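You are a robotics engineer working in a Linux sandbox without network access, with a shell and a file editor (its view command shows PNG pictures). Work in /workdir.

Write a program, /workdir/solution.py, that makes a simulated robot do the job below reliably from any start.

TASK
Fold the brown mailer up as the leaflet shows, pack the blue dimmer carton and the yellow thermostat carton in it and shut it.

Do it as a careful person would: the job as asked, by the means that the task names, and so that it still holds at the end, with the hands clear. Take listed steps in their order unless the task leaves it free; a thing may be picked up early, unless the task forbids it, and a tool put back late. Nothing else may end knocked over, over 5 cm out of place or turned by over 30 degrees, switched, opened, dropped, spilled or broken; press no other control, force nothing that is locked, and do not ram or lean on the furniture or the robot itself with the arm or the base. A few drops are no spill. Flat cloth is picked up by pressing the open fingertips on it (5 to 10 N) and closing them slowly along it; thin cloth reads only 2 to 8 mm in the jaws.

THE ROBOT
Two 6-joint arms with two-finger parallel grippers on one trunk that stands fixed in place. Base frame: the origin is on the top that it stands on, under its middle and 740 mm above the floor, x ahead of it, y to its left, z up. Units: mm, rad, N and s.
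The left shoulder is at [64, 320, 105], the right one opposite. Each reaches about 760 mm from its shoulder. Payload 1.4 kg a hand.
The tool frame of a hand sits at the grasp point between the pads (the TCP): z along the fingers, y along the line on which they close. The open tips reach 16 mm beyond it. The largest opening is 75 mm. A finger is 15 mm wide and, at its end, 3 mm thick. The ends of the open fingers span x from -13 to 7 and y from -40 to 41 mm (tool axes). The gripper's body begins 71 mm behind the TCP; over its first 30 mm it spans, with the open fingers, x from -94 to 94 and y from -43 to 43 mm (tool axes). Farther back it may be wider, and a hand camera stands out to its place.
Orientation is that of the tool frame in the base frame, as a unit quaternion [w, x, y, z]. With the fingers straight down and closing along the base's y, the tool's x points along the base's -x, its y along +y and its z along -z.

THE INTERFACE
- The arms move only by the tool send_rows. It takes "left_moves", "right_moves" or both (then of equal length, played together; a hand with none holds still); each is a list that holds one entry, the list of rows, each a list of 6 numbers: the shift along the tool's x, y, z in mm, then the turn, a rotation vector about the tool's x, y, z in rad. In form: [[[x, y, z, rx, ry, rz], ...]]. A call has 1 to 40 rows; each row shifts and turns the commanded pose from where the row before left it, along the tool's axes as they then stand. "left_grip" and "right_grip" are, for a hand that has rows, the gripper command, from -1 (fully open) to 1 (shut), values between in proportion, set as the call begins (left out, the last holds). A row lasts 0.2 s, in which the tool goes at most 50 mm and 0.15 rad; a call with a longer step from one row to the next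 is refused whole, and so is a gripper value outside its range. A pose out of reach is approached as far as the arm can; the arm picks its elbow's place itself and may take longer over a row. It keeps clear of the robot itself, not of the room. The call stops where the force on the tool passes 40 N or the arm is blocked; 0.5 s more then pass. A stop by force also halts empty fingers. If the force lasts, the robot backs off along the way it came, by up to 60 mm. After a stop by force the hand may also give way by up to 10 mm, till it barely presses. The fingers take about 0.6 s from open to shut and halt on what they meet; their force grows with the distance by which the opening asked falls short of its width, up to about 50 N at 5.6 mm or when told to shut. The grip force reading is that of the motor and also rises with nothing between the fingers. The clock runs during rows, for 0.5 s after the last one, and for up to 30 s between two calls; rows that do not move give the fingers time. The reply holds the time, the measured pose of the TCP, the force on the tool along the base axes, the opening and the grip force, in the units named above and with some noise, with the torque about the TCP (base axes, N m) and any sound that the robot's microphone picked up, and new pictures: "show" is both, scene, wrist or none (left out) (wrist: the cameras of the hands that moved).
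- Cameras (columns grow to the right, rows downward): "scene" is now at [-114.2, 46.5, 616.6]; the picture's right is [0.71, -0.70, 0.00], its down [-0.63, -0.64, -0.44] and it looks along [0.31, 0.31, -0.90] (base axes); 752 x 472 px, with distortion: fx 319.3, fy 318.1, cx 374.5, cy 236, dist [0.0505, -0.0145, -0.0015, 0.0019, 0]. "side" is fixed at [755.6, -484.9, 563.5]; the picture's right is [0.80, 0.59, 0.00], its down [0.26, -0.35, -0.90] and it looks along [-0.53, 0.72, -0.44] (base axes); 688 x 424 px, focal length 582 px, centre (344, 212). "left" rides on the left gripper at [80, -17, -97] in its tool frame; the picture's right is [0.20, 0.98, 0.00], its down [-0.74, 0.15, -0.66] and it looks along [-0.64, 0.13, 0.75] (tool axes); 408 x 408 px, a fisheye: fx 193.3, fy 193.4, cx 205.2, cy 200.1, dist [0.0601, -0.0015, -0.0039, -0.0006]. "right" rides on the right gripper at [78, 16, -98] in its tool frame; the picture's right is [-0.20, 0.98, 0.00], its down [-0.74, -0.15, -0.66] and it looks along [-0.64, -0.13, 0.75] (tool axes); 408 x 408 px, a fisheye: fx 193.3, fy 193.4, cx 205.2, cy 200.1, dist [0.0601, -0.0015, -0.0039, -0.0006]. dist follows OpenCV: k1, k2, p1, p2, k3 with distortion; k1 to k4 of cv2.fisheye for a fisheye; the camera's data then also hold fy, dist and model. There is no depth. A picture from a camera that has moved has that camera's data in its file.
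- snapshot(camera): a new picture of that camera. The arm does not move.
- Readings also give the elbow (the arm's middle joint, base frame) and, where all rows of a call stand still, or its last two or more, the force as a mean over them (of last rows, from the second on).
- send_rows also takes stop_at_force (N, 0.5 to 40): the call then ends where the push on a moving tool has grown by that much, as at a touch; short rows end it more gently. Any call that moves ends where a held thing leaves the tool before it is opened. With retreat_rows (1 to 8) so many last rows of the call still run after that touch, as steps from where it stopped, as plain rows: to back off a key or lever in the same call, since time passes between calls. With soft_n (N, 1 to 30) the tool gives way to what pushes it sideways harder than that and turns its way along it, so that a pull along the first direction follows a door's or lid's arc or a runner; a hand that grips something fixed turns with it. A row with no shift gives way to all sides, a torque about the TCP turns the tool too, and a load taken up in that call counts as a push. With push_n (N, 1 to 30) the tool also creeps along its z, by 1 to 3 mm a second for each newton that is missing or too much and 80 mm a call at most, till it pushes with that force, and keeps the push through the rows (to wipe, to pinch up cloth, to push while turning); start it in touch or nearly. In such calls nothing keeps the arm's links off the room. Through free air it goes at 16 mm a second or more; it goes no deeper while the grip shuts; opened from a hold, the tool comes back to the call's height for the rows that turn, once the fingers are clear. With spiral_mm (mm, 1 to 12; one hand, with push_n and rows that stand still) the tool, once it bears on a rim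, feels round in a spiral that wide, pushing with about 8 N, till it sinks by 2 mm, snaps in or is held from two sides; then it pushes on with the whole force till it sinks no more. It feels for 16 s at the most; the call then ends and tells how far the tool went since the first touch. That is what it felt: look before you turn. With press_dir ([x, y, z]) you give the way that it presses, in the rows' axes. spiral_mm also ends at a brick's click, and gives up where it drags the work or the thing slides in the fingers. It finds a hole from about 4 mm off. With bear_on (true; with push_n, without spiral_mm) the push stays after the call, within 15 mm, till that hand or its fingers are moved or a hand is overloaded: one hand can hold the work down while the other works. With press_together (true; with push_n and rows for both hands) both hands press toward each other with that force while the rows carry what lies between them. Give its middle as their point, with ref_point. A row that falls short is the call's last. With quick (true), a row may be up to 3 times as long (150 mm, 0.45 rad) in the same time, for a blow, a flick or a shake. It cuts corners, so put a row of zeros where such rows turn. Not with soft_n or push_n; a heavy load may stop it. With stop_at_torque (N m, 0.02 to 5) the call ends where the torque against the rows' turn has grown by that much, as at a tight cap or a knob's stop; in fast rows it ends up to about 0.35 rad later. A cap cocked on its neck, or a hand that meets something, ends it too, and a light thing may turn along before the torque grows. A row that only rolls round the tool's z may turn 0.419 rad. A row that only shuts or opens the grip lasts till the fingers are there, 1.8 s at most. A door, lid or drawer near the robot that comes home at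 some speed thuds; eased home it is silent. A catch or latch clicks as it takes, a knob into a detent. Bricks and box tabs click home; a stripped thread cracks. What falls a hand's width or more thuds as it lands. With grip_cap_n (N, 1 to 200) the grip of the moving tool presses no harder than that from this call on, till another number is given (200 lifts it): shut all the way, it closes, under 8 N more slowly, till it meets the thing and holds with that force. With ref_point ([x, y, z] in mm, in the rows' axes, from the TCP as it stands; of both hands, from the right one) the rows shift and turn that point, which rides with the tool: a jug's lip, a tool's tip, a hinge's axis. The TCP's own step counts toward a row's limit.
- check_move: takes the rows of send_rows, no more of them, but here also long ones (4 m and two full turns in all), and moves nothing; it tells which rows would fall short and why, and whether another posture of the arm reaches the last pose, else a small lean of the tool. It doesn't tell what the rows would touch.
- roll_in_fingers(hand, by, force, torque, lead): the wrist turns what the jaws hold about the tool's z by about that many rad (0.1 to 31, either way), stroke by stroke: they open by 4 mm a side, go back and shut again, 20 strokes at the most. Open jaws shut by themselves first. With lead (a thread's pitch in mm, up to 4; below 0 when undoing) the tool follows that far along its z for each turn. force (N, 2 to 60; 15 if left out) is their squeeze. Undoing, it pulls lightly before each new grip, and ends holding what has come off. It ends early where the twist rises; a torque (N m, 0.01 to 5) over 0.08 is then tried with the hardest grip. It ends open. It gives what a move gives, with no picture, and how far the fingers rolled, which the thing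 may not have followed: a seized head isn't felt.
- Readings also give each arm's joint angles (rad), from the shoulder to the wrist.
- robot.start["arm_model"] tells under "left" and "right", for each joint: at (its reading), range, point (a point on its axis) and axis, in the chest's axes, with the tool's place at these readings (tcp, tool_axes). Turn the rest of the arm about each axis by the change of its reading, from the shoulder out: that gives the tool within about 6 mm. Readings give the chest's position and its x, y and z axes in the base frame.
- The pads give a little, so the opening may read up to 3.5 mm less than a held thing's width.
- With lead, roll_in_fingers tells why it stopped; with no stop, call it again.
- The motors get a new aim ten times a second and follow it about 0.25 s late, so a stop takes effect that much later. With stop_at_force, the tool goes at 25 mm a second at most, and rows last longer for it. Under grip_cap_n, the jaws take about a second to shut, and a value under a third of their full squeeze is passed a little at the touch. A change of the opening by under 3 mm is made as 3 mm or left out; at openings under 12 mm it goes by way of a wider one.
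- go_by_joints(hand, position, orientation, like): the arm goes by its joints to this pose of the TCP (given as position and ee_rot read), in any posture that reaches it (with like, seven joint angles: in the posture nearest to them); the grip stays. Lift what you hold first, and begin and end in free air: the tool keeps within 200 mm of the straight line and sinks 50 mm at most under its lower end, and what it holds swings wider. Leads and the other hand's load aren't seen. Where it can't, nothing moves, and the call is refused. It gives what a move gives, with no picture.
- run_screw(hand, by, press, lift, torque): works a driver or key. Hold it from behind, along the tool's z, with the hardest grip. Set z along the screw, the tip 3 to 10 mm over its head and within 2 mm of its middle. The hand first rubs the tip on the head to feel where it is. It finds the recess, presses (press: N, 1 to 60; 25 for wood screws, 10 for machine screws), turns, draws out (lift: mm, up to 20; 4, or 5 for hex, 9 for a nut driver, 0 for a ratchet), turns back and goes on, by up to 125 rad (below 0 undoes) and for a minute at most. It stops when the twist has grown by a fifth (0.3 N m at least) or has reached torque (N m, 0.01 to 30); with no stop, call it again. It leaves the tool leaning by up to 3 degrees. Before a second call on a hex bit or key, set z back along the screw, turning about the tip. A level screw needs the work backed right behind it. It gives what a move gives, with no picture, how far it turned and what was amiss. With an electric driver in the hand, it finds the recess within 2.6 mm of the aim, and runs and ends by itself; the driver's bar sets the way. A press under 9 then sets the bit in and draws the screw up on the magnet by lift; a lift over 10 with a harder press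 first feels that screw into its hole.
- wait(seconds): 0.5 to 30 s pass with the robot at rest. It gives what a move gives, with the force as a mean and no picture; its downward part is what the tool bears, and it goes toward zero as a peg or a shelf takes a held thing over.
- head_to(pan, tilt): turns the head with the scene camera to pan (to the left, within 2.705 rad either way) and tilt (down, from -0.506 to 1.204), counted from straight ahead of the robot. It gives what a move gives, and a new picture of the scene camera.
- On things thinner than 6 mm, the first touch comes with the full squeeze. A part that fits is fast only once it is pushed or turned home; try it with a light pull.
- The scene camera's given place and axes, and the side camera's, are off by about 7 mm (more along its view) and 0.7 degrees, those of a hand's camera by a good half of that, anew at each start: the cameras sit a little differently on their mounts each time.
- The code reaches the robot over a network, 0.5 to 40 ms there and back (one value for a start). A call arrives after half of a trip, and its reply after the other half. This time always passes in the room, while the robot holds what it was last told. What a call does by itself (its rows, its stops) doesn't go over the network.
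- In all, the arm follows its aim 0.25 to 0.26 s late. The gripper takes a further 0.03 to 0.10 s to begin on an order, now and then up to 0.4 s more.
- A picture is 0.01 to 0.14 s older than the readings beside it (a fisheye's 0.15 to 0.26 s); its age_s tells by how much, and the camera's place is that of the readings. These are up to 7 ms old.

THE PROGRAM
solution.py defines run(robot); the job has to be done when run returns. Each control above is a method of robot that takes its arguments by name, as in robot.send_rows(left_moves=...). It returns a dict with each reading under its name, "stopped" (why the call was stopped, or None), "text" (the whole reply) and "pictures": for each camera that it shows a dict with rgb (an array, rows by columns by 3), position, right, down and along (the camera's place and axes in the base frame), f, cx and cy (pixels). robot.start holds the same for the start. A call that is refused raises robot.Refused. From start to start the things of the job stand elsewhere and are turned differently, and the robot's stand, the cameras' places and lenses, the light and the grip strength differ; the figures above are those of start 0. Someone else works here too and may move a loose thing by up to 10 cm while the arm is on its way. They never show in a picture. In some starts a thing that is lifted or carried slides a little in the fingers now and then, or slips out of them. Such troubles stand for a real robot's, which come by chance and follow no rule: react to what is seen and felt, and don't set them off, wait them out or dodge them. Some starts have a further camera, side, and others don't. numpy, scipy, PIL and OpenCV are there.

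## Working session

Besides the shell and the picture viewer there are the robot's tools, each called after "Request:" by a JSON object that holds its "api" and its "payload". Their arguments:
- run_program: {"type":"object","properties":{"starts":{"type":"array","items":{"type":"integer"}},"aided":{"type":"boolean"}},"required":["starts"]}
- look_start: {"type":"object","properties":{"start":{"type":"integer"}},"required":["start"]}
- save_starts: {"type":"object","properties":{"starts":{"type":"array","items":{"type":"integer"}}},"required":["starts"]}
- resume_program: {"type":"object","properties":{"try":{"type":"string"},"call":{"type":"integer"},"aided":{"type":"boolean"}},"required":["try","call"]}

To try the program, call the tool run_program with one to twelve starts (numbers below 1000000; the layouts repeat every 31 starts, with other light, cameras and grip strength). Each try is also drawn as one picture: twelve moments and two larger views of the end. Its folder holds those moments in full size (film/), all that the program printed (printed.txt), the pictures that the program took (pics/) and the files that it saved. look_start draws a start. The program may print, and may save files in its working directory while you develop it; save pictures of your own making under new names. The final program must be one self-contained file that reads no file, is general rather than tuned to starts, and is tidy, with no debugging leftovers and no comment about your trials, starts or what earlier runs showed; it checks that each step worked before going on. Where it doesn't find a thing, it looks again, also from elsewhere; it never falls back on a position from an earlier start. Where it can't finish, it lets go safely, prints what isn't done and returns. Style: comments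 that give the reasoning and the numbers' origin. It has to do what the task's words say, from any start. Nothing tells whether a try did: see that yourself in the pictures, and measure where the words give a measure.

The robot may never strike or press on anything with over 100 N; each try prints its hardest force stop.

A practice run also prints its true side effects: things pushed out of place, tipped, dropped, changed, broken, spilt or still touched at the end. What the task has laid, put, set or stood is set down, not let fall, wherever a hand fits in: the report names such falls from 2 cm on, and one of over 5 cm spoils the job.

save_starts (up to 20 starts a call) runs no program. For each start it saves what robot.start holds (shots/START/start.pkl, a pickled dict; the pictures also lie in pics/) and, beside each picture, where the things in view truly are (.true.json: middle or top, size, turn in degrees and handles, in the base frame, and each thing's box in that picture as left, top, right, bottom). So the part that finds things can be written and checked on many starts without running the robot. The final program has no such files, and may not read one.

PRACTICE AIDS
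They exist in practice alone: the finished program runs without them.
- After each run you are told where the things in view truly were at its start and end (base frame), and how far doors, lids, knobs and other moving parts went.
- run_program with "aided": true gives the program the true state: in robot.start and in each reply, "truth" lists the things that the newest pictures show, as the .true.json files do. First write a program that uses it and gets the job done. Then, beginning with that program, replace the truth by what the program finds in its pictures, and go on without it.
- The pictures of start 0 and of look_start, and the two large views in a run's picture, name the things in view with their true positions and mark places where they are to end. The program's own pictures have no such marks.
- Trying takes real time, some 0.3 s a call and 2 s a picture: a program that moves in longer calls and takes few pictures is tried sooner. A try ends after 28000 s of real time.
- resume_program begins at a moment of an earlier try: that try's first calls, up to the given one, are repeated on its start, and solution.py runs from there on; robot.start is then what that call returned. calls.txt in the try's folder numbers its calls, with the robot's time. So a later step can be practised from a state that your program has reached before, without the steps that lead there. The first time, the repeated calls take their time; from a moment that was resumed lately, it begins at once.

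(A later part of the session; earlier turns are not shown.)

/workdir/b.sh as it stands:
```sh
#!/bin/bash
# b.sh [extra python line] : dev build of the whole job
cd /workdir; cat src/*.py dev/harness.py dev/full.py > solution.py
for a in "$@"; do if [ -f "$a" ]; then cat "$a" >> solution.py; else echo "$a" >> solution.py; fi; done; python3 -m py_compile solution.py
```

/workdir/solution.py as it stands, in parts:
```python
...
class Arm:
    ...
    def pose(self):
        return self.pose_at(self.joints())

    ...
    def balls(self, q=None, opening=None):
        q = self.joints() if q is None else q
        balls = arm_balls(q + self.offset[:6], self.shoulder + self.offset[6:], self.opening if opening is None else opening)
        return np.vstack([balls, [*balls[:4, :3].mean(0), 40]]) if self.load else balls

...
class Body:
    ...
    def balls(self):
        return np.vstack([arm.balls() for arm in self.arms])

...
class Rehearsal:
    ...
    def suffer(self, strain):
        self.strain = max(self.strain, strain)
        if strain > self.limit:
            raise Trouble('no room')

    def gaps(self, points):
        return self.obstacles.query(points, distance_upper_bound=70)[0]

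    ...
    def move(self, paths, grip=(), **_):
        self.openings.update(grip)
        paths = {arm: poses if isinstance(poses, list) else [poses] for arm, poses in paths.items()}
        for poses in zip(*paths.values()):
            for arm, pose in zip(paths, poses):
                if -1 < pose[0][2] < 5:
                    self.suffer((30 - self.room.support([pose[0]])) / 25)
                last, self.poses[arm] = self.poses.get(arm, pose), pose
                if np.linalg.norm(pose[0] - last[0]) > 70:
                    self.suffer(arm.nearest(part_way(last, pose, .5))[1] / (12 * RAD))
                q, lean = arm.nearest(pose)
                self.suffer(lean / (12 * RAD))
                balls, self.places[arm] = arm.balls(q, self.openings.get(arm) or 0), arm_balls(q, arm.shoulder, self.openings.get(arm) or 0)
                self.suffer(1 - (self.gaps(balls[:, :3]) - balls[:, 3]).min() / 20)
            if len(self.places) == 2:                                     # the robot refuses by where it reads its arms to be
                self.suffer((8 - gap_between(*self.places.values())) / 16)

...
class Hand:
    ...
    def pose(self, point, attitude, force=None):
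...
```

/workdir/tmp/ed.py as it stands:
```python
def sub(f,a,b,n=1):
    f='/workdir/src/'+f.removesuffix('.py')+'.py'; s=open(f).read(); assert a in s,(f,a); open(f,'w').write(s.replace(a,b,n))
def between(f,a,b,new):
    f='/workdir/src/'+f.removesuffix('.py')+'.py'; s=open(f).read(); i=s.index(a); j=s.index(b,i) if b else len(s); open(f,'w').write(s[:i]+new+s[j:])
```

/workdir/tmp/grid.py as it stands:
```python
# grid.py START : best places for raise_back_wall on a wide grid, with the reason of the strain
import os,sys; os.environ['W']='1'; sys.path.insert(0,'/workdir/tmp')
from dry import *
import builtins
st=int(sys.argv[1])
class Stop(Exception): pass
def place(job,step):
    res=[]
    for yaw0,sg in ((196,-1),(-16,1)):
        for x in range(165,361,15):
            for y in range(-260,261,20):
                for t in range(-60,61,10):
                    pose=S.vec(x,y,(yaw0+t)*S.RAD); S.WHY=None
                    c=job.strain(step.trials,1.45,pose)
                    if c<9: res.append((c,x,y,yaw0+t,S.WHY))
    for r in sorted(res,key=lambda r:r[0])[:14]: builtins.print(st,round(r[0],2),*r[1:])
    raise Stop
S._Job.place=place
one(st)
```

View /workdir/tmp/v.png

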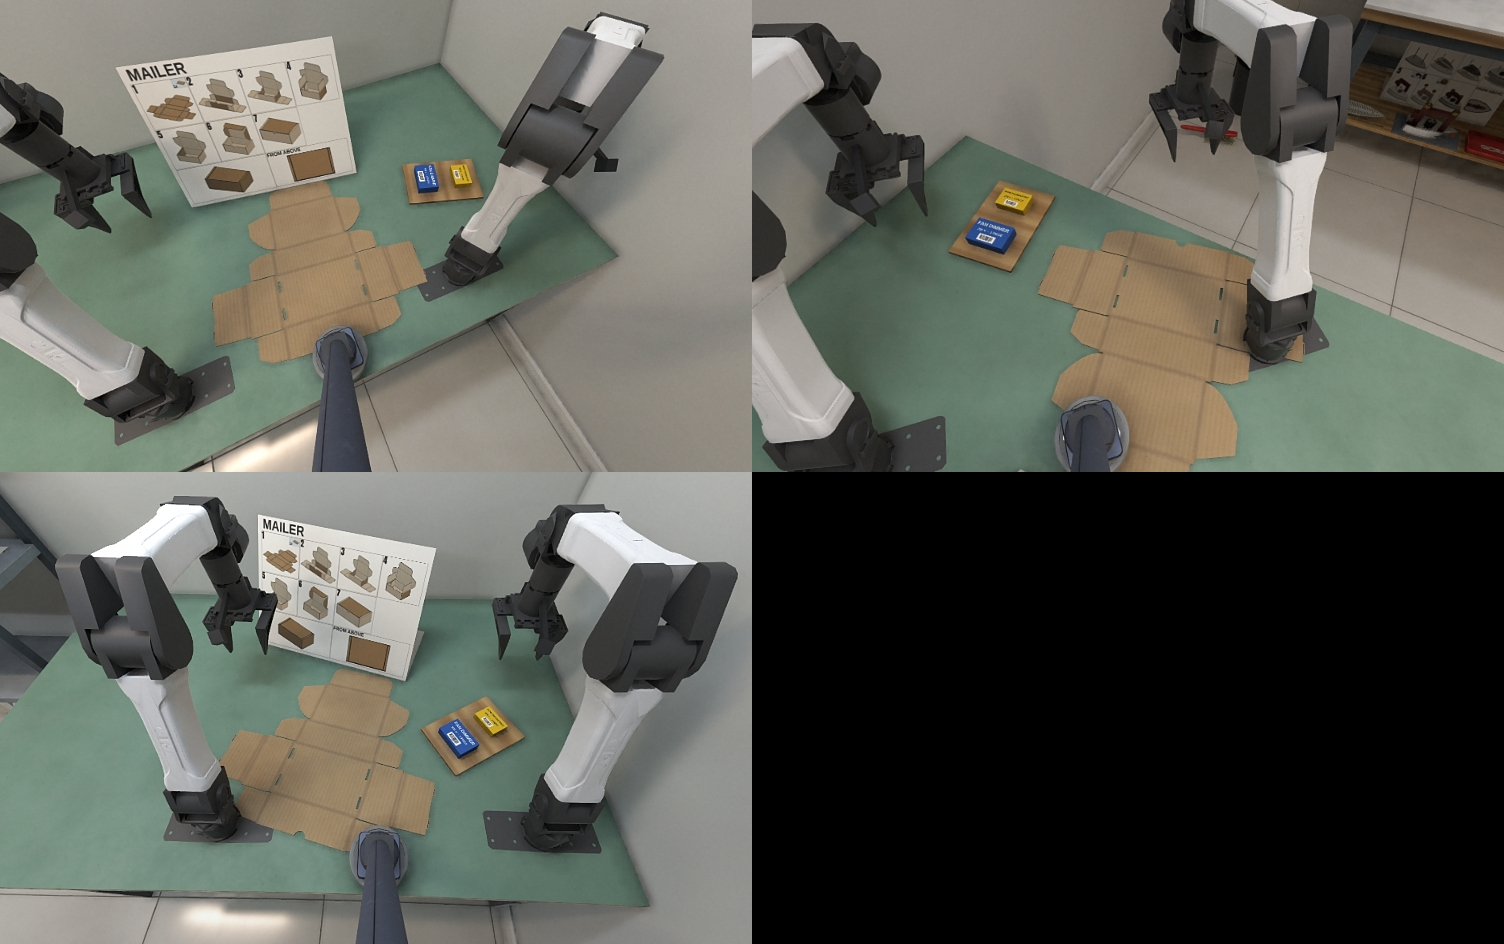

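```bash
cd /workdir; python3 - <<'E'
import sys; sys.path.insert(0,'/workdir/tmp')
from ed import *
sub('f_fold','''                self.suffer(1 - (self.gaps(balls[:, :3]) - balls[:, 3]).min() / 20)
''','''                if pose[0][2] > -8:                                       # a pose under the table only stands for a push
                    self.suffer(1 - (self.gaps(balls[:, :3]) - balls[:, 3]).min() / 20)
''')
E
./b.sh; export OMP_NUM_THREADS=1 OPENBLAS_NUM_THREADS=1; python3 tmp/grid.py 15 > tmp/o1.txt & python3 tmp/grid.py 22 > tmp/o2.txt; wait; cut -c1-150 tmp/o1.txt tmp/o2.txt; sed -n '1495p;1506,1515p' solution.py
```

```text
15 1.03 300 -140 166 (1.03, 'move', 'lean / (12 * RAD))', 'left', 'prise', 1428, '[377. -45. 124.]')
15 1.1 270 -120 176 (1.1, 'move', '1 - (self.gaps(balls[:', 'left', 'raise_back_wall', 1493, '[320. -28.  -5.]')
15 1.1 300 -160 166 (1.1, 'move', '(30 - self.room.suppor', 'right', 'raise_back_wall', 1479, '[ 297. -254.    4.]')
15 1.1 315 -140 166 (1.1, 'move', '1 - (self.gaps(balls[:', 'left', 'raise_back_wall', 1493, '[380. -61.  -7.]')
15 1.14 300 -140 176 (1.14, 'move', 'lean / (12 * RAD))', 'right', 'raise_front_wall', 1532, '[ 180. -170.  -38.]')
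15 1.15 285 -140 176 (1.15, 'move', 'lean / (12 * RAD))', 'right', 'raise_front_wall', 1532, '[ 170. -168.  -36.]')
15 1.16 300 -120 176 (1.16, 'move', '1 - (self.gaps(balls[:', 'left', 'take_edge', 1440, '[360.  -9.  39.]')
15 1.17 270 -100 176 (1.17, 'move', '1 - (self.gaps(balls[:', 'left', 'take_edge', 1440, '[330.  11.  39.]')
15 1.2 285 -120 176 (1.2, 'move', '1 - (self.gaps(balls[:', 'left', 'raise_back_wall', 1493, '[335. -28.  -5.]')
15 1.28 270 -140 176 (1.28, 'move', 'lean / (12 * RAD))', 'right', 'raise_back_wall', 1509, '[ 244. -367.  206.]')
15 1.38 330 -140 166 (1.38, 'move', '(30 - self.room.suppor', 'right', 'raise_back_wall', 1479, '[ 327. -234.    4.]')
15 1.4 315 -140 176 (1.4, 'move', '(30 - self.room.suppor', 'right', 'raise_back_wall', 1479, '[ 329. -233.    4.]')
15 1.43 330 -120 166 (1.43, 'lay', '2.2 - self.gaps(cloud)', '', 'strain', 2130, '')
15 1.44 240 -120 186 (1.44, 'move', 'lean / (12 * RAD))', 'right', 'raise_back_wall', 1509, '[ 254. -348.  206.]')
22 1.16 210 80 -16 (1.16, 'move', 'lean / (12 * RAD))', 'left', 'raise_back_wall', 1509, '[263. 303. 206.]')
22 1.16 240 100 -6 (1.16, 'move', 'lean / (12 * RAD))', 'left', 'raise_back_wall', 1509, '[254. 328. 206.]')
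22 1.24 225 100 -16 (1.24, 'move', 'lean / (12 * RAD))', 'left', 'take_edge', 1442, '[274. 306. 143.]')
22 1.28 270 220 196 (1.28, 'move', 'lean / (12 * RAD))', 'right', 'raise_back_wall', 1507, '[272. 176. 188.]')
22 1.31 225 80 -16 (1.31, 'lay', '2.2 - self.gaps(cloud)', '', 'strain', 2130, '')
22 1.38 240 80 -6 (1.38, 'lay', '2.2 - self.gaps(cloud)', '', 'strain', 2130, '')
22 1.42 225 80 -6 (1.42, 'move', 'lean / (12 * RAD))', 'left', 'raise_back_wall', 1516, '[251. 188.  45.]')
22 1.43 270 200 196 (1.43, 'lay', '2.2 - self.gaps(cloud)', '', 'floor_lifted', 2311, '')
22 1.43 270 240 206 (1.43, 'lay', '2.2 - self.gaps(cloud)', '', 'floor_lifted', 2311, '')
22 1.44 240 120 -6 (1.44, 'move', 'lean / (12 * RAD))', 'left', 'raise_back_wall', 1509, '[254. 348. 206.]')
22 1.44 255 200 186 (1.44, 'lay', '2.2 - self.gaps(cloud)', '', 'floor_lifted', 2311, '')
        back.go((on_wall, steep), (on_wall + 60 * UP, steep), *waiting)
        take_edge(back, chain, 232.5, low, 45, 'tuck')
        back.go(*(swung(a, 187) for a in (50, 65, 80, 95, 80, 65, 50)), step=22, rest=0)
        back.go(swung(48, 186), opening=40, rest=2)
        back.go(swung(46, 265), (vec(10, 305, 110), (48, -90, 0, 25)))
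    back.go((vec(5, 295, 50), low), (vec(0, 250, 35), low), (vec(-15, 130, 22), low), (vec(-15, 90, 42), low), back_wall.push(88, 52, low),
            back_wall.push(105, 52, low, 4), opening=0, step=15)
    body.note('pushed')
    front.go((*gripped(35), vec(0, 10, -16)), step=10)                 # ducks under the lid
    back.go(back_wall.push(120, 51, (44, -90, 0, 14), 4, 2), *press_over(back_wall, -90, 14, (36, 30, 26)), step=7, rest=SET)
    body.note('pressed')
```

```bash
cd /workdir; ./b.sh "NOTES=('crease','roll','tuck','pack')"; rm -rf tmp/src_095; cp -r src tmp/src_095
```

```text
(no output)
```

Request:
{"api": "run_program", "payload": {"starts": [94,95,97,99,100,103,105,106,108,109,110,115], "aided": true}}

```text
start 94: the program ran to its end; ended at 1147 s after 501 calls; force stops 0; side effects: none; picture: runs/095_start94/film.png
truly, at the start (base frame, mm): brown mailer middle [220.0, 180.0, 2.0], turned 104.0 degrees; blue dimmer carton middle [233.0, 598.0, 19.0], turned 142.0 degrees; brown mailer inside top [216.0, 179.0, 3.0], turned 104.0 degrees; yellow thermostat carton middle [177.0, 527.0, 17.0], turned 142.0 degrees; brown mailer right front ear middle [279.0, 314.0, 2.0], turned to -0.0 degrees (shut 90.0, open 0.0); brown mailer front wall middle [308.0, 201.0, 2.0], turned to 0.0 degrees (shut 90.0, open 0.0); brown mailer right outer wall middle [190.0, 301.0, 2.0], turned to -0.0 degrees (shut 90.0, open 0.0); brown mailer left front ear middle [335.0, 88.0, 2.0], turned to -0.0 degrees (shut 90.0, open 0.0); brown mailer right wall top middle [182.0, 335.0, 2.0], turned to 0.0 degrees (shut 90.0, open 0.0); brown mailer right inner wall middle [174.0, 368.0, 2.0], turned to 0.0 degrees (shut 90.0, open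 0.0); brown mailer left outer wall middle [250.0, 58.0, 2.0], turned to -0.0 degrees (shut 90.0, open 0.0); brown mailer right back ear middle [106.0, 271.0, 2.0], turned to 0.0 degrees (shut 90.0, open 0.0); brown mailer back wall middle [132.0, 158.0, 2.0], turned to -0.0 degrees (shut 90.0, open 0.0); brown mailer left wall top middle [259.0, 24.0, 2.0], turned to 0.0 degrees (shut 90.0, open 0.0); brown mailer left inner wall middle [267.0, -9.0, 2.0], turned to 0.0 degrees (shut 90.0, open 0.0); order board middle [206.0, 564.0, 4.0], turned 142.0 degrees
truly, at the end (base frame, mm): brown mailer middle [303.0, 11.0, 2.0], turned -91.0 degrees; blue dimmer carton middle [299.0, -17.0, 14.0], turned -1.0 degrees; brown mailer inside top [307.0, 11.0, 3.0], turned -91.0 degrees; yellow thermostat carton middle [299.0, 46.0, 12.0], turned -1.0 degrees; order board middle [206.0, 564.0, 4.0], turned 142.0 degrees; brown mailer left wall top middle [304.0, 101.0, 65.0], turned to 82.7 degrees (shut 90.0, open 0.0); brown mailer left front ear middle [271.0, 102.0, 32.0], turned to 89.5 degrees (shut 90.0, open 0.0); brown mailer left outer wall middle [304.0, 105.0, 33.0], turned to 89.6 degrees (shut 90.0, open 0.0); brown mailer left inner wall middle [304.0, 97.0, 34.0], turned to 96.6 degrees (shut 90.0, open 0.0); brown mailer left lid wing middle [304.0, 89.0, 39.0], turned to 101.1 degrees (shut 90.0, open 0.0); brown mailer left back ear middle [336.0, 101.0, 31.0], turned to 89.5 degrees (shut 90.0, open 0.0); brown mailer right wall top middle [302.0, -79.0, 65.0], turned to 89.8 degrees (shut 90.0, open 0.0); brown mailer right outer wall middle [302.0, -82.0, 33.0], turned to 89.6 degrees (shut 90.0, open 0.0); brown mailer right inner wall middle [302.0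, -75.0, 34.0], turned to 89.5 degrees (shut 90.0, open 0.0); brown mailer right back ear middle [334.0, -79.0, 31.0], turned to 89.5 degrees (shut 90.0, open 0.0); brown mailer right lid wing middle [302.0, -66.0, 39.0], turned to 103.1 degrees (shut 90.0, open 0.0)
truly, parts that move: brown mailer right front ear turns from 90 (shut) to 0 (open) degrees: -0 at the start, -71.5 to 150.1 on the way, 89.5 at the end; brown mailer front wall turns from 90 (shut) to 0 (open) degrees: 0 at the start, 0 to 159.1 on the way, 89.2 at the end; brown mailer right outer wall turns from 90 (shut) to 0 (open) degrees: -0 at the start, -0.2 to 90.4 on the way, 89.6 at the end; brown mailer left front ear turns from 90 (shut) to 0 (open) degrees: -0 at the start, -71.5 to 154.5 on the way, 89.5 at the end; brown mailer right wall top turns from 90 (shut) to 0 (open) degrees: 0 at the start, -0.4 to 121.8 on the way, 89.8 at the end; brown mailer right inner wall turns from 90 (shut) to 0 (open) degrees: 0 at the start, 0 to 110.2 on the way, 89.5 at the end; brown mailer left outer wall turns from 90 (shut) to 0 (open) degrees: -0 at the start, -0.1 to 90.3 on the way, 89.6 at the end; brown mailer right back ear turns from 90 (shut) to 0 (open) degrees: 0 at the start, -63.4 to 145.3 on the way, 89.5 at the end
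The mailer is folded, packed and shut.

start 95: the program ran to its end; ended at 1272 s after 537 calls; force stops 0; side effects: none; picture: runs/095_start95/film.png
truly, at the start (base frame, mm): brown mailer middle [145.0, -9.0, 2.0], turned -97.0 degrees; blue dimmer carton middle [310.0, -353.0, 19.0], turned 162.0 degrees; brown mailer inside top [149.0, -9.0, 3.0], turned -97.0 degrees; yellow thermostat carton middle [282.0, -438.0, 17.0], turned 162.0 degrees; order board middle [297.0, -394.0, 4.0], turned 162.0 degrees; brown mailer left lid wing middle [336.0, 75.0, 2.0], turned to 0.0 degrees (shut 90.0, open 0.0); brown mailer left back ear middle [247.0, 96.0, 2.0], turned to 0.0 degrees (shut 90.0, open 0.0); brown mailer left inner wall middle [168.0, 184.0, 2.0], turned to 0.0 degrees (shut 90.0, open 0.0); brown mailer left wall top middle [164.0, 150.0, 2.0], turned to 0.0 degrees (shut 90.0, open 0.0); brown mailer left outer wall middle [160.0, 115.0, 2.0], turned to -0.0 degrees (shut 90.0, open 0.0); mailer leaflet middle [540.0, -6.0, 133.0], turned -98.0 degrees; brown mailer lid middle [324.0, -30.0, 2.0], turned to -0.0 degrees (shut 90.0, open 0.0); brown mailer tuck flap middle [408.0, -39.0, 2.0], turned to -0.0 degrees (shut 90.0, open 0.0); brown mailer right inner wall middle [123.0, -202.0, 2.0], turned to 0.0 degrees (shut 90.0, open 0.0); brown mailer back wall middle [235.0, -19.0, 2.0], turned to -0.0 degrees (shut 90.0, open 0.0); brown mailer left front ear middle [70.0, 117.0, 2.0], turned to -0.0 degrees (shut 90.0, open 0.0)
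truly, at the end (base frame, mm): brown mailer middle [298.0, 29.0, 2.0], turned -98.0 degrees; blue dimmer carton middle [307.0, 2.0, 14.0], turned 173.0 degrees; brown mailer inside top [302.0, 28.0, 3.0], turned -98.0 degrees; yellow thermostat carton middle [310.0, 65.0, 12.0], turned 173.0 degrees; order board middle [308.0, -401.0, 4.0], turned 163.0 degrees; brown mailer left front ear middle [277.0, 122.0, 32.0], turned to 89.5 degrees (shut 90.0, open 0.0); brown mailer left wall top middle [310.0, 118.0, 65.0], turned to 86.8 degrees (shut 90.0, open 0.0); brown mailer left outer wall middle [310.0, 121.0, 33.0], turned to 89.6 degrees (shut 90.0, open 0.0); brown mailer left inner wall middle [310.0, 114.0, 34.0], turned to 92.6 degrees (shut 90.0, open 0.0); brown mailer left lid wing middle [309.0, 105.0, 39.0], turned to 101.0 degrees (shut 90.0, open 0.0); brown mailer left back ear middle [342.0, 113.0, 31.0], turned to 89.5 degrees (shut 90.0, open 0.0); brown mailer right wall top middle [285.0, -61.0, 65.0], turned to 81.6 degrees (shut 90.0, open 0.0); brown mailer right outer wall middle [285.0, -64.0, 33.0], turned to 89.6 degrees (shut 90.0, open 0.0); brown mailer right front ear middle [252.0, -56.0, 32.0], turned to 89.5 degrees (shut 90.0, open 0.0); brown mailer right back ear middle [317.0, -65.0, 31.0], turned to 89.5 degrees (shut 90.0, open 0.0); brown mailer right inner wall middle [286.0, -57.0, 35.0], turned to 97.6 degrees (shut 90.0, open 0.0)
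truly, parts that move: brown mailer left lid wing turns from 90 (shut) to 0 (open) degrees: 0 at the start, 0 to 172 on the way, 101 at the end; brown mailer left back ear turns from 90 (shut) to 0 (open) degrees: 0 at the start, -63.8 to 145.7 on the way, 89.5 at the end; brown mailer left inner wall turns from 90 (shut) to 0 (open) degrees: 0 at the start, 0 to 108.3 on the way, 92.6 at the end; brown mailer left wall top turns from 90 (shut) to 0 (open) degrees: 0 at the start, -0.9 to 119.9 on the way, 86.8 at the end; brown mailer left outer wall turns from 90 (shut) to 0 (open) degrees: -0 at the start, -0.1 to 90.4 on the way, 89.6 at the end; brown mailer lid turns from 90 (shut) to 0 (open) degrees: -0 at the start, -8.5 to 91.3 on the way, 91.2 at the end; brown mailer tuck flap turns from 90 (shut) to 0 (open) degrees: -0 at the start, -2.1 to 115.2 on the way, 88.4 at the end; brown mailer right inner wall turns from 90 (shut) to 0 (open) degrees: 0 at the start, -0.7 to 110.4 on the way, 97.6 at the end
The mailer is folded, packed and shut.

start 97: the program ran to its end; ended at 1175 s after 490 calls; force stops 0; side effects: none; picture: runs/095_start97/film.png
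truly, at the start (base frame, mm): brown mailer middle [177.0, -83.0, 2.0], turned 110.0 degrees; blue dimmer carton middle [276.0, 244.0, 19.0], turned 122.0 degrees; brown mailer inside top [173.0, -84.0, 3.0], turned 110.0 degrees; yellow thermostat carton middle [200.0, 197.0, 17.0], turned 122.0 degrees; brown mailer left inner wall middle [242.0, -265.0, 2.0], turned to 0.0 degrees (shut 90.0, open 0.0); brown mailer left front ear middle [300.0, -162.0, 2.0], turned to -0.0 degrees (shut 90.0, open 0.0); order board middle [240.0, 221.0, 4.0], turned 122.0 degrees; brown mailer left wall top middle [230.0, -233.0, 2.0], turned to 0.0 degrees (shut 90.0, open 0.0); brown mailer left outer wall middle [218.0, -200.0, 2.0], turned to -0.0 degrees (shut 90.0, open 0.0); brown mailer left back ear middle [132.0, -222.0, 2.0], turned to 0.0 degrees (shut 90.0, open 0.0); brown mailer front wall middle [262.0, -52.0, 2.0], turned to 0.0 degrees (shut 90.0, open 0.0); brown mailer right front ear middle [222.0, 57.0, 2.0], turned to -0.0 degrees (shut 90.0, open 0.0); brown mailer right inner wall middle [112.0, 100.0, 2.0], turned to 0.0 degrees (shut 90.0, open 0.0); brown mailer right wall top middle [123.0, 68.0, 2.0], turned to 0.0 degrees (shut 90.0, open 0.0); brown mailer back wall middle [91.0, -113.0, 2.0], turned to -0.0 degrees (shut 90.0, open 0.0); brown mailer left lid wing middle [42.0, -242.0, 2.0], turned to 0.0 degrees (shut 90.0, open 0.0)
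truly, at the end (base frame, mm): brown mailer middle [308.0, 11.0, 2.0], turned -95.0 degrees; blue dimmer carton middle [307.0, -18.0, 14.0], turned 176.0 degrees; brown mailer inside top [312.0, 11.0, 3.0], turned -95.0 degrees; yellow thermostat carton middle [304.0, 47.0, 12.0], turned -7.0 degrees; order board middle [240.0, 222.0, 4.0], turned 122.0 degrees; brown mailer left front ear middle [283.0, 104.0, 32.0], turned to 89.5 degrees (shut 90.0, open 0.0); brown mailer left wall top middle [316.0, 101.0, 64.0], turned to 93.4 degrees (shut 90.0, open 0.0); brown mailer left outer wall middle [316.0, 105.0, 33.0], turned to 89.6 degrees (shut 90.0, open 0.0); brown mailer left inner wall middle [315.0, 97.0, 33.0], turned to 85.9 degrees (shut 90.0, open 0.0); brown mailer left lid wing middle [315.0, 89.0, 39.0], turned to 101.0 degrees (shut 90.0, open 0.0); brown mailer right wall top middle [300.0, -78.0, 65.0], turned to 85.6 degrees (shut 90.0, open 0.0); brown mailer left back ear middle [348.0, 98.0, 31.0], turned to 89.5 degrees (shut 90.0, open 0.0); brown mailer right outer wall middle [300.0, -82.0, 33.0], turned to 89.6 degrees (shut 90.0, open 0.0); brown mailer right front ear middle [267.0, -75.0, 32.0], turned to 89.5 degrees (shut 90.0, open 0.0); brown mailer right inner wall middle [300.0, -75.0, 34.0], turned to 93.8 degrees (shut 90.0, open 0.0); brown mailer right back ear middle [332.0, -81.0, 31.0], turned to 89.5 degrees (shut 90.0, open 0.0)
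truly, parts that move: brown mailer left inner wall turns from 90 (shut) to 0 (open) degrees: 0 at the start, 0 to 103.5 on the way, 85.9 at the end; brown mailer left front ear turns from 90 (shut) to 0 (open) degrees: -0 at the start, -67.8 to 152.3 on the way, 89.5 at the end; brown mailer left wall top turns from 90 (shut) to 0 (open) degrees: 0 at the start, -2.3 to 112.9 on the way, 93.4 at the end; brown mailer left outer wall turns from 90 (shut) to 0 (open) degrees: -0 at the start, -0.1 to 90.4 on the way, 89.6 at the end; brown mailer left back ear turns from 90 (shut) to 0 (open) degrees: 0 at the start, -63.8 to 146.4 on the way, 89.5 at the end; brown mailer front wall turns from 90 (shut) to 0 (open) degrees: 0 at the start, 0 to 159.4 on the way, 89.3 at the end; brown mailer right front ear turns from 90 (shut) to 0 (open) degrees: -0 at the start, -72.7 to 153.1 on the way, 89.5 at the end; brown mailer right inner wall turns from 90 (shut) to 0 (open) degrees: 0 at the start, 0 to 107.9 on the way, 93.8 at the end
The mailer is folded, packed and shut.

start 99: the program ran to its end; ended at 1132 s after 486 calls; force stops 0; side effects: none; picture: runs/095_start99/film.png
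truly, at the start (base frame, mm): brown mailer middle [277.0, 204.0, 2.0], turned 112.0 degrees; blue dimmer carton middle [164.0, 552.0, 19.0], turned 72.0 degrees; brown mailer inside top [273.0, 203.0, 3.0], turned 112.0 degrees; yellow thermostat carton middle [78.0, 579.0, 17.0], turned 72.0 degrees; brown mailer front wall middle [360.0, 238.0, 2.0], turned to 0.0 degrees (shut 90.0, open 0.0); brown mailer right front ear middle [316.0, 345.0, 2.0], turned to -0.0 degrees (shut 90.0, open 0.0); brown mailer left front ear middle [403.0, 130.0, 2.0], turned to -0.0 degrees (shut 90.0, open 0.0); brown mailer right outer wall middle [230.0, 320.0, 2.0], turned to -0.0 degrees (shut 90.0, open 0.0); brown mailer right wall top middle [217.0, 353.0, 2.0], turned to 0.0 degrees (shut 90.0, open 0.0); brown mailer right inner wall middle [204.0, 384.0, 2.0], turned to 0.0 degrees (shut 90.0, open 0.0); brown mailer left outer wall middle [323.0, 88.0, 2.0], turned to -0.0 degrees (shut 90.0, open 0.0); brown mailer back wall middle [192.0, 170.0, 2.0], turned to -0.0 degrees (shut 90.0, open 0.0); brown mailer left wall top middle [336.0, 56.0, 2.0], turned to 0.0 degrees (shut 90.0, open 0.0); brown mailer right back ear middle [150.0, 279.0, 2.0], turned to 0.0 degrees (shut 90.0, open 0.0); brown mailer left inner wall middle [349.0, 24.0, 2.0], turned to 0.0 degrees (shut 90.0, open 0.0); brown mailer left back ear middle [237.0, 63.0, 2.0], turned to 0.0 degrees (shut 90.0, open 0.0)
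truly, at the end (base frame, mm): brown mailer middle [314.0, 20.0, 2.0], turned -90.0 degrees; blue dimmer carton middle [321.0, -7.0, 14.0], turned 1.0 degrees; brown mailer inside top [318.0, 20.0, 3.0], turned -90.0 degrees; yellow thermostat carton middle [319.0, 56.0, 12.0], turned 0.0 degrees; order board middle [124.0, 580.0, 4.0], turned 71.0 degrees; brown mailer left wall top middle [314.0, 110.0, 65.0], turned to 87.4 degrees (shut 90.0, open 0.0); brown mailer left front ear middle [281.0, 110.0, 32.0], turned to 89.5 degrees (shut 90.0, open 0.0); brown mailer left outer wall middle [314.0, 113.0, 33.0], turned to 89.6 degrees (shut 90.0, open 0.0); brown mailer left inner wall middle [314.0, 106.0, 34.0], turned to 91.9 degrees (shut 90.0, open 0.0); brown mailer left lid wing middle [315.0, 97.0, 39.0], turned to 101.1 degrees (shut 90.0, open 0.0); brown mailer left back ear middle [346.0, 110.0, 31.0], turned to 89.5 degrees (shut 90.0, open 0.0); brown mailer right wall top middle [314.0, -70.0, 65.0], turned to 82.3 degrees (shut 90.0, open 0.0); brown mailer right front ear middle [281.0, -70.0, 32.0], turned to 89.5 degrees (shut 90.0, open 0.0); brown mailer right outer wall middle [314.0, -74.0, 33.0], turned to 89.6 degrees (shut 90.0, open 0.0); brown mailer right inner wall middle [314.0, -67.0, 34.0], turned to 97.0 degrees (shut 90.0, open 0.0); brown mailer right back ear middle [346.0, -70.0, 31.0], turned to 89.5 degrees (shut 90.0, open 0.0)
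truly, parts that move: brown mailer front wall turns from 90 (shut) to 0 (open) degrees: 0 at the start, 0 to 152.5 on the way, 89.5 at the end; brown mailer right front ear turns from 90 (shut) to 0 (open) degrees: -0 at the start, -49.6 to 152.1 on the way, 89.5 at the end; brown mailer left front ear turns from 90 (shut) to 0 (open) degrees: -0 at the start, -49.6 to 152.1 on the way, 89.5 at the end; brown mailer right outer wall turns from 90 (shut) to 0 (open) degrees: -0 at the start, -0.1 to 90.2 on the way, 89.6 at the end; brown mailer right wall top turns from 90 (shut) to 0 (open) degrees: 0 at the start, -2.3 to 120.6 on the way, 82.3 at the end; brown mailer right inner wall turns from 90 (shut) to 0 (open) degrees: 0 at the start, -0.5 to 109.9 on the way, 97 at the end; brown mailer left outer wall turns from 90 (shut) to 0 (open) degrees: -0 at the start, -0.1 to 90.4 on the way, 89.6 at the end; brown mailer back wall turns from 90 (shut) to 0 (open) degrees: -0 at the start, -0.1 to 161.3 on the way, 90.9 at the end
The mailer is folded, packed and shut.

start 100: the program ran to its end; ended at 1258 s after 536 calls; force stops 0; side effects: none; picture: runs/095_start100/film.png
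truly, at the start (base frame, mm): brown mailer middle [251.0, 238.0, 2.0], turned 75.0 degrees; blue dimmer carton middle [264.0, 589.0, 19.0], turned 120.0 degrees; brown mailer inside top [247.0, 239.0, 3.0], turned 75.0 degrees; yellow thermostat carton middle [186.0, 544.0, 17.0], turned 120.0 degrees; brown mailer right front ear middle [368.0, 326.0, 2.0], turned to -0.0 degrees (shut 90.0, open 0.0); brown mailer front wall middle [338.0, 214.0, 2.0], turned to 0.0 degrees (shut 90.0, open 0.0); brown mailer right outer wall middle [284.0, 358.0, 2.0], turned to -0.0 degrees (shut 90.0, open 0.0); brown mailer right wall top middle [294.0, 392.0, 2.0], turned to 0.0 degrees (shut 90.0, open 0.0); brown mailer right inner wall middle [303.0, 425.0, 2.0], turned to 0.0 degrees (shut 90.0, open 0.0); brown mailer left front ear middle [306.0, 102.0, 2.0], turned to -0.0 degrees (shut 90.0, open 0.0); brown mailer right back ear middle [196.0, 374.0, 2.0], turned to 0.0 degrees (shut 90.0, open 0.0); brown mailer back wall middle [164.0, 262.0, 2.0], turned to -0.0 degrees (shut 90.0, open 0.0); brown mailer left outer wall middle [218.0, 117.0, 2.0], turned to -0.0 degrees (shut 90.0, open 0.0); brown mailer left wall top middle [208.0, 84.0, 2.0], turned to 0.0 degrees (shut 90.0, open 0.0); brown mailer left back ear middle [134.0, 150.0, 2.0], turned to 0.0 degrees (shut 90.0, open 0.0); brown mailer right lid wing middle [105.0, 387.0, 2.0], turned to 0.0 degrees (shut 90.0, open 0.0)
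truly, at the end (base frame, mm): brown mailer middle [306.0, 10.0, 2.0], turned -90.0 degrees; brown mailer inside top [310.0, 10.0, 3.0], turned -90.0 degrees; yellow thermostat carton middle [306.0, 46.0, 12.0], turned -2.0 degrees; order board middle [227.0, 568.0, 4.0], turned 120.0 degrees; brown mailer left wall top middle [306.0, 100.0, 65.0], turned to 84.6 degrees (shut 90.0, open 0.0); brown mailer left front ear middle [273.0, 100.0, 32.0], turned to 89.5 degrees (shut 90.0, open 0.0); brown mailer left outer wall middle [306.0, 104.0, 33.0], turned to 89.6 degrees (shut 90.0, open 0.0); brown mailer left inner wall middle [306.0, 97.0, 34.0], turned to 94.7 degrees (shut 90.0, open 0.0); brown mailer left back ear middle [338.0, 100.0, 31.0], turned to 89.5 degrees (shut 90.0, open 0.0); brown mailer left lid wing middle [307.0, 88.0, 39.0], turned to 101.1 degrees (shut 90.0, open 0.0); brown mailer right wall top middle [305.0, -80.0, 64.0], turned to 94.3 degrees (shut 90.0, open 0.0); brown mailer right front ear middle [272.0, -80.0, 32.0], turned to 89.5 degrees (shut 90.0, open 0.0); brown mailer right outer wall middle [305.0, -83.0, 33.0], turned to 89.6 degrees (shut 90.0, open 0.0); brown mailer right inner wall middle [305.0, -76.0, 33.0], turned to 85.1 degrees (shut 90.0, open 0.0); brown mailer right back ear middle [337.0, -80.0, 31.0], turned to 89.5 degrees (shut 90.0, open 0.0); brown mailer right lid wing middle [306.0, -67.0, 39.0], turned to 103.1 degrees (shut 90.0, open 0.0)
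truly, parts that move: brown mailer right front ear turns from 90 (shut) to 0 (open) degrees: -0 at the start, -13.6 to 151.8 on the way, 89.5 at the end; brown mailer front wall turns from 90 (shut) to 0 (open) degrees: 0 at the start, 0 to 141.4 on the way, 89.3 at the end; brown mailer right outer wall turns from 90 (shut) to 0 (open) degrees: -0 at the start, -0.1 to 90.4 on the way, 89.6 at the end; brown mailer right wall top turns from 90 (shut) to 0 (open) degrees: 0 at the start, -1.8 to 125.7 on the way, 94.3 at the end; brown mailer right inner wall turns from 90 (shut) to 0 (open) degrees: 0 at the start, 0 to 107 on the way, 85.1 at the end; brown mailer left front ear turns from 90 (shut) to 0 (open) degrees: -0 at the start, -13.6 to 148.9 on the way, 89.5 at the end; brown mailer right back ear turns from 90 (shut) to 0 (open) degrees: 0 at the start, -74.7 to 144.4 on the way, 89.5 at the end; brown mailer back wall turns from 90 (shut) to 0 (open) degrees: -0 at the start, -0 to 161.6 on the way, 91.1 at the end
The mailer is folded, packed and shut.

start 103: the program ran to its end; ended at 1142 s after 481 calls; force stops 0; side effects: none; picture: runs/095_start103/film.png
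truly, at the start (base frame, mm): brown mailer middle [235.0, 169.0, 2.0], turned 83.0 degrees; blue dimmer carton middle [28.0, 545.0, 19.0], turned -61.0 degrees; brown mailer inside top [231.0, 170.0, 3.0], turned 83.0 degrees; yellow thermostat carton middle [106.0, 589.0, 17.0], turned -61.0 degrees; brown mailer right front ear middle [338.0, 273.0, 2.0], turned to -0.0 degrees (shut 90.0, open 0.0); brown mailer right wall top middle [255.0, 328.0, 2.0], turned to 0.0 degrees (shut 90.0, open 0.0); brown mailer right outer wall middle [251.0, 293.0, 2.0], turned to -0.0 degrees (shut 90.0, open 0.0); brown mailer right inner wall middle [260.0, 362.0, 2.0], turned to 0.0 degrees (shut 90.0, open 0.0); brown mailer front wall middle [324.0, 158.0, 2.0], turned to 0.0 degrees (shut 90.0, open 0.0); brown mailer right back ear middle [161.0, 296.0, 2.0], turned to 0.0 degrees (shut 90.0, open 0.0); brown mailer left front ear middle [308.0, 43.0, 2.0], turned to -0.0 degrees (shut 90.0, open 0.0); brown mailer back wall middle [145.0, 181.0, 2.0], turned to -0.0 degrees (shut 90.0, open 0.0); brown mailer left outer wall middle [219.0, 45.0, 2.0], turned to -0.0 degrees (shut 90.0, open 0.0); brown mailer right lid wing middle [70.0, 297.0, 2.0], turned to 0.0 degrees (shut 90.0, open 0.0); brown mailer left inner wall middle [210.0, -23.0, 2.0], turned to 0.0 degrees (shut 90.0, open 0.0); brown mailer left wall top middle [214.0, 11.0, 2.0], turned to 0.0 degrees (shut 90.0, open 0.0)
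truly, at the end (base frame, mm): brown mailer middle [312.0, 14.0, 2.0], turned -91.0 degrees; blue dimmer carton middle [315.0, -16.0, 14.0], turned 179.0 degrees; brown mailer inside top [316.0, 14.0, 3.0], turned -91.0 degrees; yellow thermostat carton middle [315.0, 50.0, 12.0], turned 179.0 degrees; order board middle [63.0, 570.0, 4.0], turned -62.0 degrees; brown mailer left wall top middle [313.0, 104.0, 65.0], turned to 84.2 degrees (shut 90.0, open 0.0); brown mailer left front ear middle [280.0, 104.0, 32.0], turned to 89.5 degrees (shut 90.0, open 0.0); brown mailer left outer wall middle [313.0, 107.0, 33.0], turned to 89.6 degrees (shut 90.0, open 0.0); brown mailer left inner wall middle [313.0, 100.0, 34.0], turned to 95.1 degrees (shut 90.0, open 0.0); brown mailer left lid wing middle [314.0, 91.0, 39.0], turned to 100.8 degrees (shut 90.0, open 0.0); brown mailer left back ear middle [345.0, 104.0, 31.0], turned to 89.5 degrees (shut 90.0, open 0.0); brown mailer right wall top middle [311.0, -76.0, 65.0], turned to 85.4 degrees (shut 90.0, open 0.0); brown mailer right front ear middle [278.0, -76.0, 32.0], turned to 89.5 degrees (shut 90.0, open 0.0); brown mailer right outer wall middle [311.0, -80.0, 33.0], turned to 89.6 degrees (shut 90.0, open 0.0); brown mailer right inner wall middle [311.0, -73.0, 34.0], turned to 93.9 degrees (shut 90.0, open 0.0); brown mailer right back ear middle [343.0, -77.0, 31.0], turned to 89.5 degrees (shut 90.0, open 0.0)
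truly, parts that move: brown mailer right front ear turns from 90 (shut) to 0 (open) degrees: -0 at the start, -69.6 to 155.1 on the way, 89.5 at the end; brown mailer right wall top turns from 90 (shut) to 0 (open) degrees: 0 at the start, -1.9 to 119.2 on the way, 85.4 at the end; brown mailer right outer wall turns from 90 (shut) to 0 (open) degrees: -0 at the start, -0.1 to 90.4 on the way, 89.6 at the end; brown mailer right inner wall turns from 90 (shut) to 0 (open) degrees: 0 at the start, 0 to 109.8 on the way, 93.9 at the end; brown mailer front wall turns from 90 (shut) to 0 (open) degrees: 0 at the start, 0 to 159.2 on the way, 89.5 at the end; brown mailer right back ear turns from 90 (shut) to 0 (open) degrees: 0 at the start, -70.2 to 154 on the way, 89.5 at the end; brown mailer left front ear turns from 90 (shut) to 0 (open) degrees: -0 at the start, -72 to 150.9 on the way, 89.5 at the end; brown mailer back wall turns from 90 (shut) to 0 (open) degrees: -0 at the start, -0 to 160.5 on the way, 90.9 at the end
The mailer is folded, packed and shut.

start 105: the program ran to its end; ended at 1349 s after 567 calls; force stops 0; side effects: none; picture: runs/095_start105/film.png
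truly, at the start (base frame, mm): brown mailer middle [190.0, -124.0, 2.0], turned 121.0 degrees; blue dimmer carton middle [252.0, 165.0, 19.0], turned 22.0 degrees; brown mailer inside top [187.0, -126.0, 3.0], turned 121.0 degrees; yellow thermostat carton middle [218.0, 248.0, 17.0], turned 22.0 degrees; brown mailer left inner wall middle [290.0, -291.0, 2.0], turned to 0.0 degrees (shut 90.0, open 0.0); brown mailer left wall top middle [272.0, -262.0, 2.0], turned to 0.0 degrees (shut 90.0, open 0.0); brown mailer left front ear middle [326.0, -178.0, 2.0], turned to -0.0 degrees (shut 90.0, open 0.0); brown mailer left outer wall middle [254.0, -232.0, 2.0], turned to -0.0 degrees (shut 90.0, open 0.0); order board middle [236.0, 205.0, 4.0], turned 22.0 degrees; brown mailer left back ear middle [173.0, -270.0, 2.0], turned to 0.0 degrees (shut 90.0, open 0.0); brown mailer front wall middle [268.0, -78.0, 2.0], turned to 0.0 degrees (shut 90.0, open 0.0); brown mailer left lid wing middle [90.0, -307.0, 2.0], turned to 0.0 degrees (shut 90.0, open 0.0); brown mailer back wall middle [112.0, -171.0, 2.0], turned to -0.0 degrees (shut 90.0, open 0.0); brown mailer right front ear middle [207.0, 21.0, 2.0], turned to -0.0 degrees (shut 90.0, open 0.0); brown mailer lid middle [36.0, -217.0, 2.0], turned to -0.0 degrees (shut 90.0, open 0.0); brown mailer right outer wall middle [126.0, -17.0, 2.0], turned to -0.0 degrees (shut 90.0, open 0.0)
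truly, at the end (base frame, mm): brown mailer middle [299.0, -6.0, 2.0], turned -93.0 degrees; blue dimmer carton middle [291.0, -34.0, 14.0], turned -4.0 degrees; brown mailer inside top [303.0, -6.0, 3.0], turned -93.0 degrees; yellow thermostat carton middle [305.0, 29.0, 12.0], turned -4.0 degrees; order board middle [240.0, 205.0, 4.0], turned 22.0 degrees; brown mailer right wall top middle [294.0, -96.0, 65.0], turned to 89.4 degrees (shut 90.0, open 0.0); brown mailer right outer wall middle [293.0, -100.0, 33.0], turned to 89.6 degrees (shut 90.0, open 0.0); brown mailer right front ear middle [260.0, -94.0, 32.0], turned to 89.5 degrees (shut 90.0, open 0.0); brown mailer left wall top middle [304.0, 84.0, 65.0], turned to 82.5 degrees (shut 90.0, open 0.0); brown mailer left front ear middle [271.0, 86.0, 32.0], turned to 89.5 degrees (shut 90.0, open 0.0); brown mailer right inner wall middle [294.0, -92.0, 34.0], turned to 89.9 degrees (shut 90.0, open 0.0); brown mailer left outer wall middle [304.0, 87.0, 33.0], turned to 89.6 degrees (shut 90.0, open 0.0); brown mailer right back ear middle [326.0, -98.0, 31.0], turned to 89.5 degrees (shut 90.0, open 0.0); brown mailer right lid wing middle [295.0, -83.0, 39.0], turned to 103.0 degrees (shut 90.0, open 0.0); brown mailer left inner wall middle [304.0, 80.0, 34.0], turned to 96.8 degrees (shut 90.0, open 0.0); brown mailer left lid wing middle [304.0, 71.0, 39.0], turned to 100.9 degrees (shut 90.0, open 0.0)
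truly, parts that move: brown mailer left inner wall turns from 90 (shut) to 0 (open) degrees: 0 at the start, 0 to 106.7 on the way, 96.8 at the end; brown mailer left wall top turns from 90 (shut) to 0 (open) degrees: 0 at the start, -0.7 to 107.4 on the way, 82.5 at the end; brown mailer left front ear turns from 90 (shut) to 0 (open) degrees: -0 at the start, -67.5 to 153.2 on the way, 89.5 at the end; brown mailer left outer wall turns from 90 (shut) to 0 (open) degrees: -0 at the start, -0 to 90.3 on the way, 89.6 at the end; brown mailer left back ear turns from 90 (shut) to 0 (open) degrees: 0 at the start, -64.1 to 143.2 on the way, 89.5 at the end; brown mailer front wall turns from 90 (shut) to 0 (open) degrees: 0 at the start, 0 to 159.3 on the way, 89.2 at the end; brown mailer left lid wing turns from 90 (shut) to 0 (open) degrees: 0 at the start, -0.4 to 172 on the way, 100.9 at the end; brown mailer back wall turns from 90 (shut) to 0 (open) degrees: -0 at the start, -0 to 159.1 on the way, 91.1 at the end
The mailer is folded, packed and shut.

start 106: the program ran to its end; ended at 1362 s after 573 calls; force stops 0; side effects: none; picture: runs/095_start106/film.png
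truly, at the start (base frame, mm): brown mailer middle [244.0, -86.0, 2.0], turned 125.0 degrees; blue dimmer carton middle [277.0, 197.0, 19.0], turned 77.0 degrees; brown mailer inside top [240.0, -88.0, 3.0], turned 125.0 degrees; yellow thermostat carton middle [189.0, 216.0, 17.0], turned 77.0 degrees; brown mailer left inner wall middle [356.0, -244.0, 2.0], turned to 0.0 degrees (shut 90.0, open 0.0); brown mailer left wall top middle [336.0, -216.0, 2.0], turned to 0.0 degrees (shut 90.0, open 0.0); brown mailer left outer wall middle [316.0, -187.0, 2.0], turned to -0.0 degrees (shut 90.0, open 0.0); brown mailer left front ear middle [384.0, -129.0, 2.0], turned to -0.0 degrees (shut 90.0, open 0.0); brown mailer left back ear middle [238.0, -232.0, 2.0], turned to 0.0 degrees (shut 90.0, open 0.0); order board middle [235.0, 206.0, 4.0], turned 77.0 degrees; brown mailer left lid wing middle [158.0, -276.0, 2.0], turned to 0.0 degrees (shut 90.0, open 0.0); brown mailer right front ear middle [249.0, 61.0, 2.0], turned to -0.0 degrees (shut 90.0, open 0.0); brown mailer front wall middle [317.0, -33.0, 2.0], turned to 0.0 degrees (shut 90.0, open 0.0); brown mailer back wall middle [170.0, -138.0, 2.0], turned to -0.0 degrees (shut 90.0, open 0.0); brown mailer lid middle [97.0, -189.0, 2.0], turned to -0.0 degrees (shut 90.0, open 0.0); brown mailer right inner wall middle [131.0, 73.0, 2.0], turned to 0.0 degrees (shut 90.0, open 0.0)
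truly, at the end (base frame, mm): brown mailer middle [311.0, 20.0, 2.0], turned -93.0 degrees; blue dimmer carton middle [311.0, -6.0, 14.0], turned 177.0 degrees; brown mailer inside top [315.0, 20.0, 3.0], turned -93.0 degrees; yellow thermostat carton middle [316.0, 55.0, 12.0], turned 177.0 degrees; order board middle [235.0, 206.0, 4.0], turned 77.0 degrees; brown mailer left front ear middle [282.0, 112.0, 32.0], turned to 89.5 degrees (shut 90.0, open 0.0); brown mailer left wall top middle [315.0, 110.0, 65.0], turned to 81.9 degrees (shut 90.0, open 0.0); brown mailer left outer wall middle [315.0, 114.0, 33.0], turned to 89.6 degrees (shut 90.0, open 0.0); brown mailer left inner wall middle [314.0, 107.0, 35.0], turned to 97.4 degrees (shut 90.0, open 0.0); brown mailer left lid wing middle [315.0, 98.0, 39.0], turned to 101.2 degrees (shut 90.0, open 0.0); brown mailer left back ear middle [347.0, 109.0, 31.0], turned to 89.5 degrees (shut 90.0, open 0.0); brown mailer right wall top middle [307.0, -70.0, 65.0], turned to 83.0 degrees (shut 90.0, open 0.0); brown mailer right front ear middle [274.0, -68.0, 32.0], turned to 89.5 degrees (shut 90.0, open 0.0); brown mailer right outer wall middle [306.0, -73.0, 33.0], turned to 89.6 degrees (shut 90.0, open 0.0); brown mailer right inner wall middle [307.0, -66.0, 34.0], turned to 96.3 degrees (shut 90.0, open 0.0); brown mailer right back ear middle [339.0, -71.0, 31.0], turned to 89.5 degrees (shut 90.0, open 0.0)
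truly, parts that move: brown mailer left inner wall turns from 90 (shut) to 0 (open) degrees: 0 at the start, 0 to 107.8 on the way, 97.4 at the end; brown mailer left wall top turns from 90 (shut) to 0 (open) degrees: 0 at the start, -0.1 to 98.5 on the way, 81.9 at the end; brown mailer left outer wall turns from 90 (shut) to 0 (open) degrees: -0 at the start, -0.1 to 90.4 on the way, 89.6 at the end; brown mailer left front ear turns from 90 (shut) to 0 (open) degrees: -0 at the start, -68.1 to 156.5 on the way, 89.5 at the end; brown mailer left back ear turns from 90 (shut) to 0 (open) degrees: 0 at the start, -74.8 to 144.2 on the way, 89.5 at the end; brown mailer left lid wing turns from 90 (shut) to 0 (open) degrees: 0 at the start, -1.5 to 172 on the way, 101.2 at the end; brown mailer right front ear turns from 90 (shut) to 0 (open) degrees: -0 at the start, -72.8 to 151.6 on the way, 89.5 at the end; brown mailer front wall turns from 90 (shut) to 0 (open) degrees: 0 at the start, -0.1 to 159.5 on the way, 89.5 at the end
The mailer is folded, packed and shut.

start 108: the program ran to its end; ended at 1273 s after 544 calls; force stops 0; side effects: none; picture: runs/095_start108/film.png
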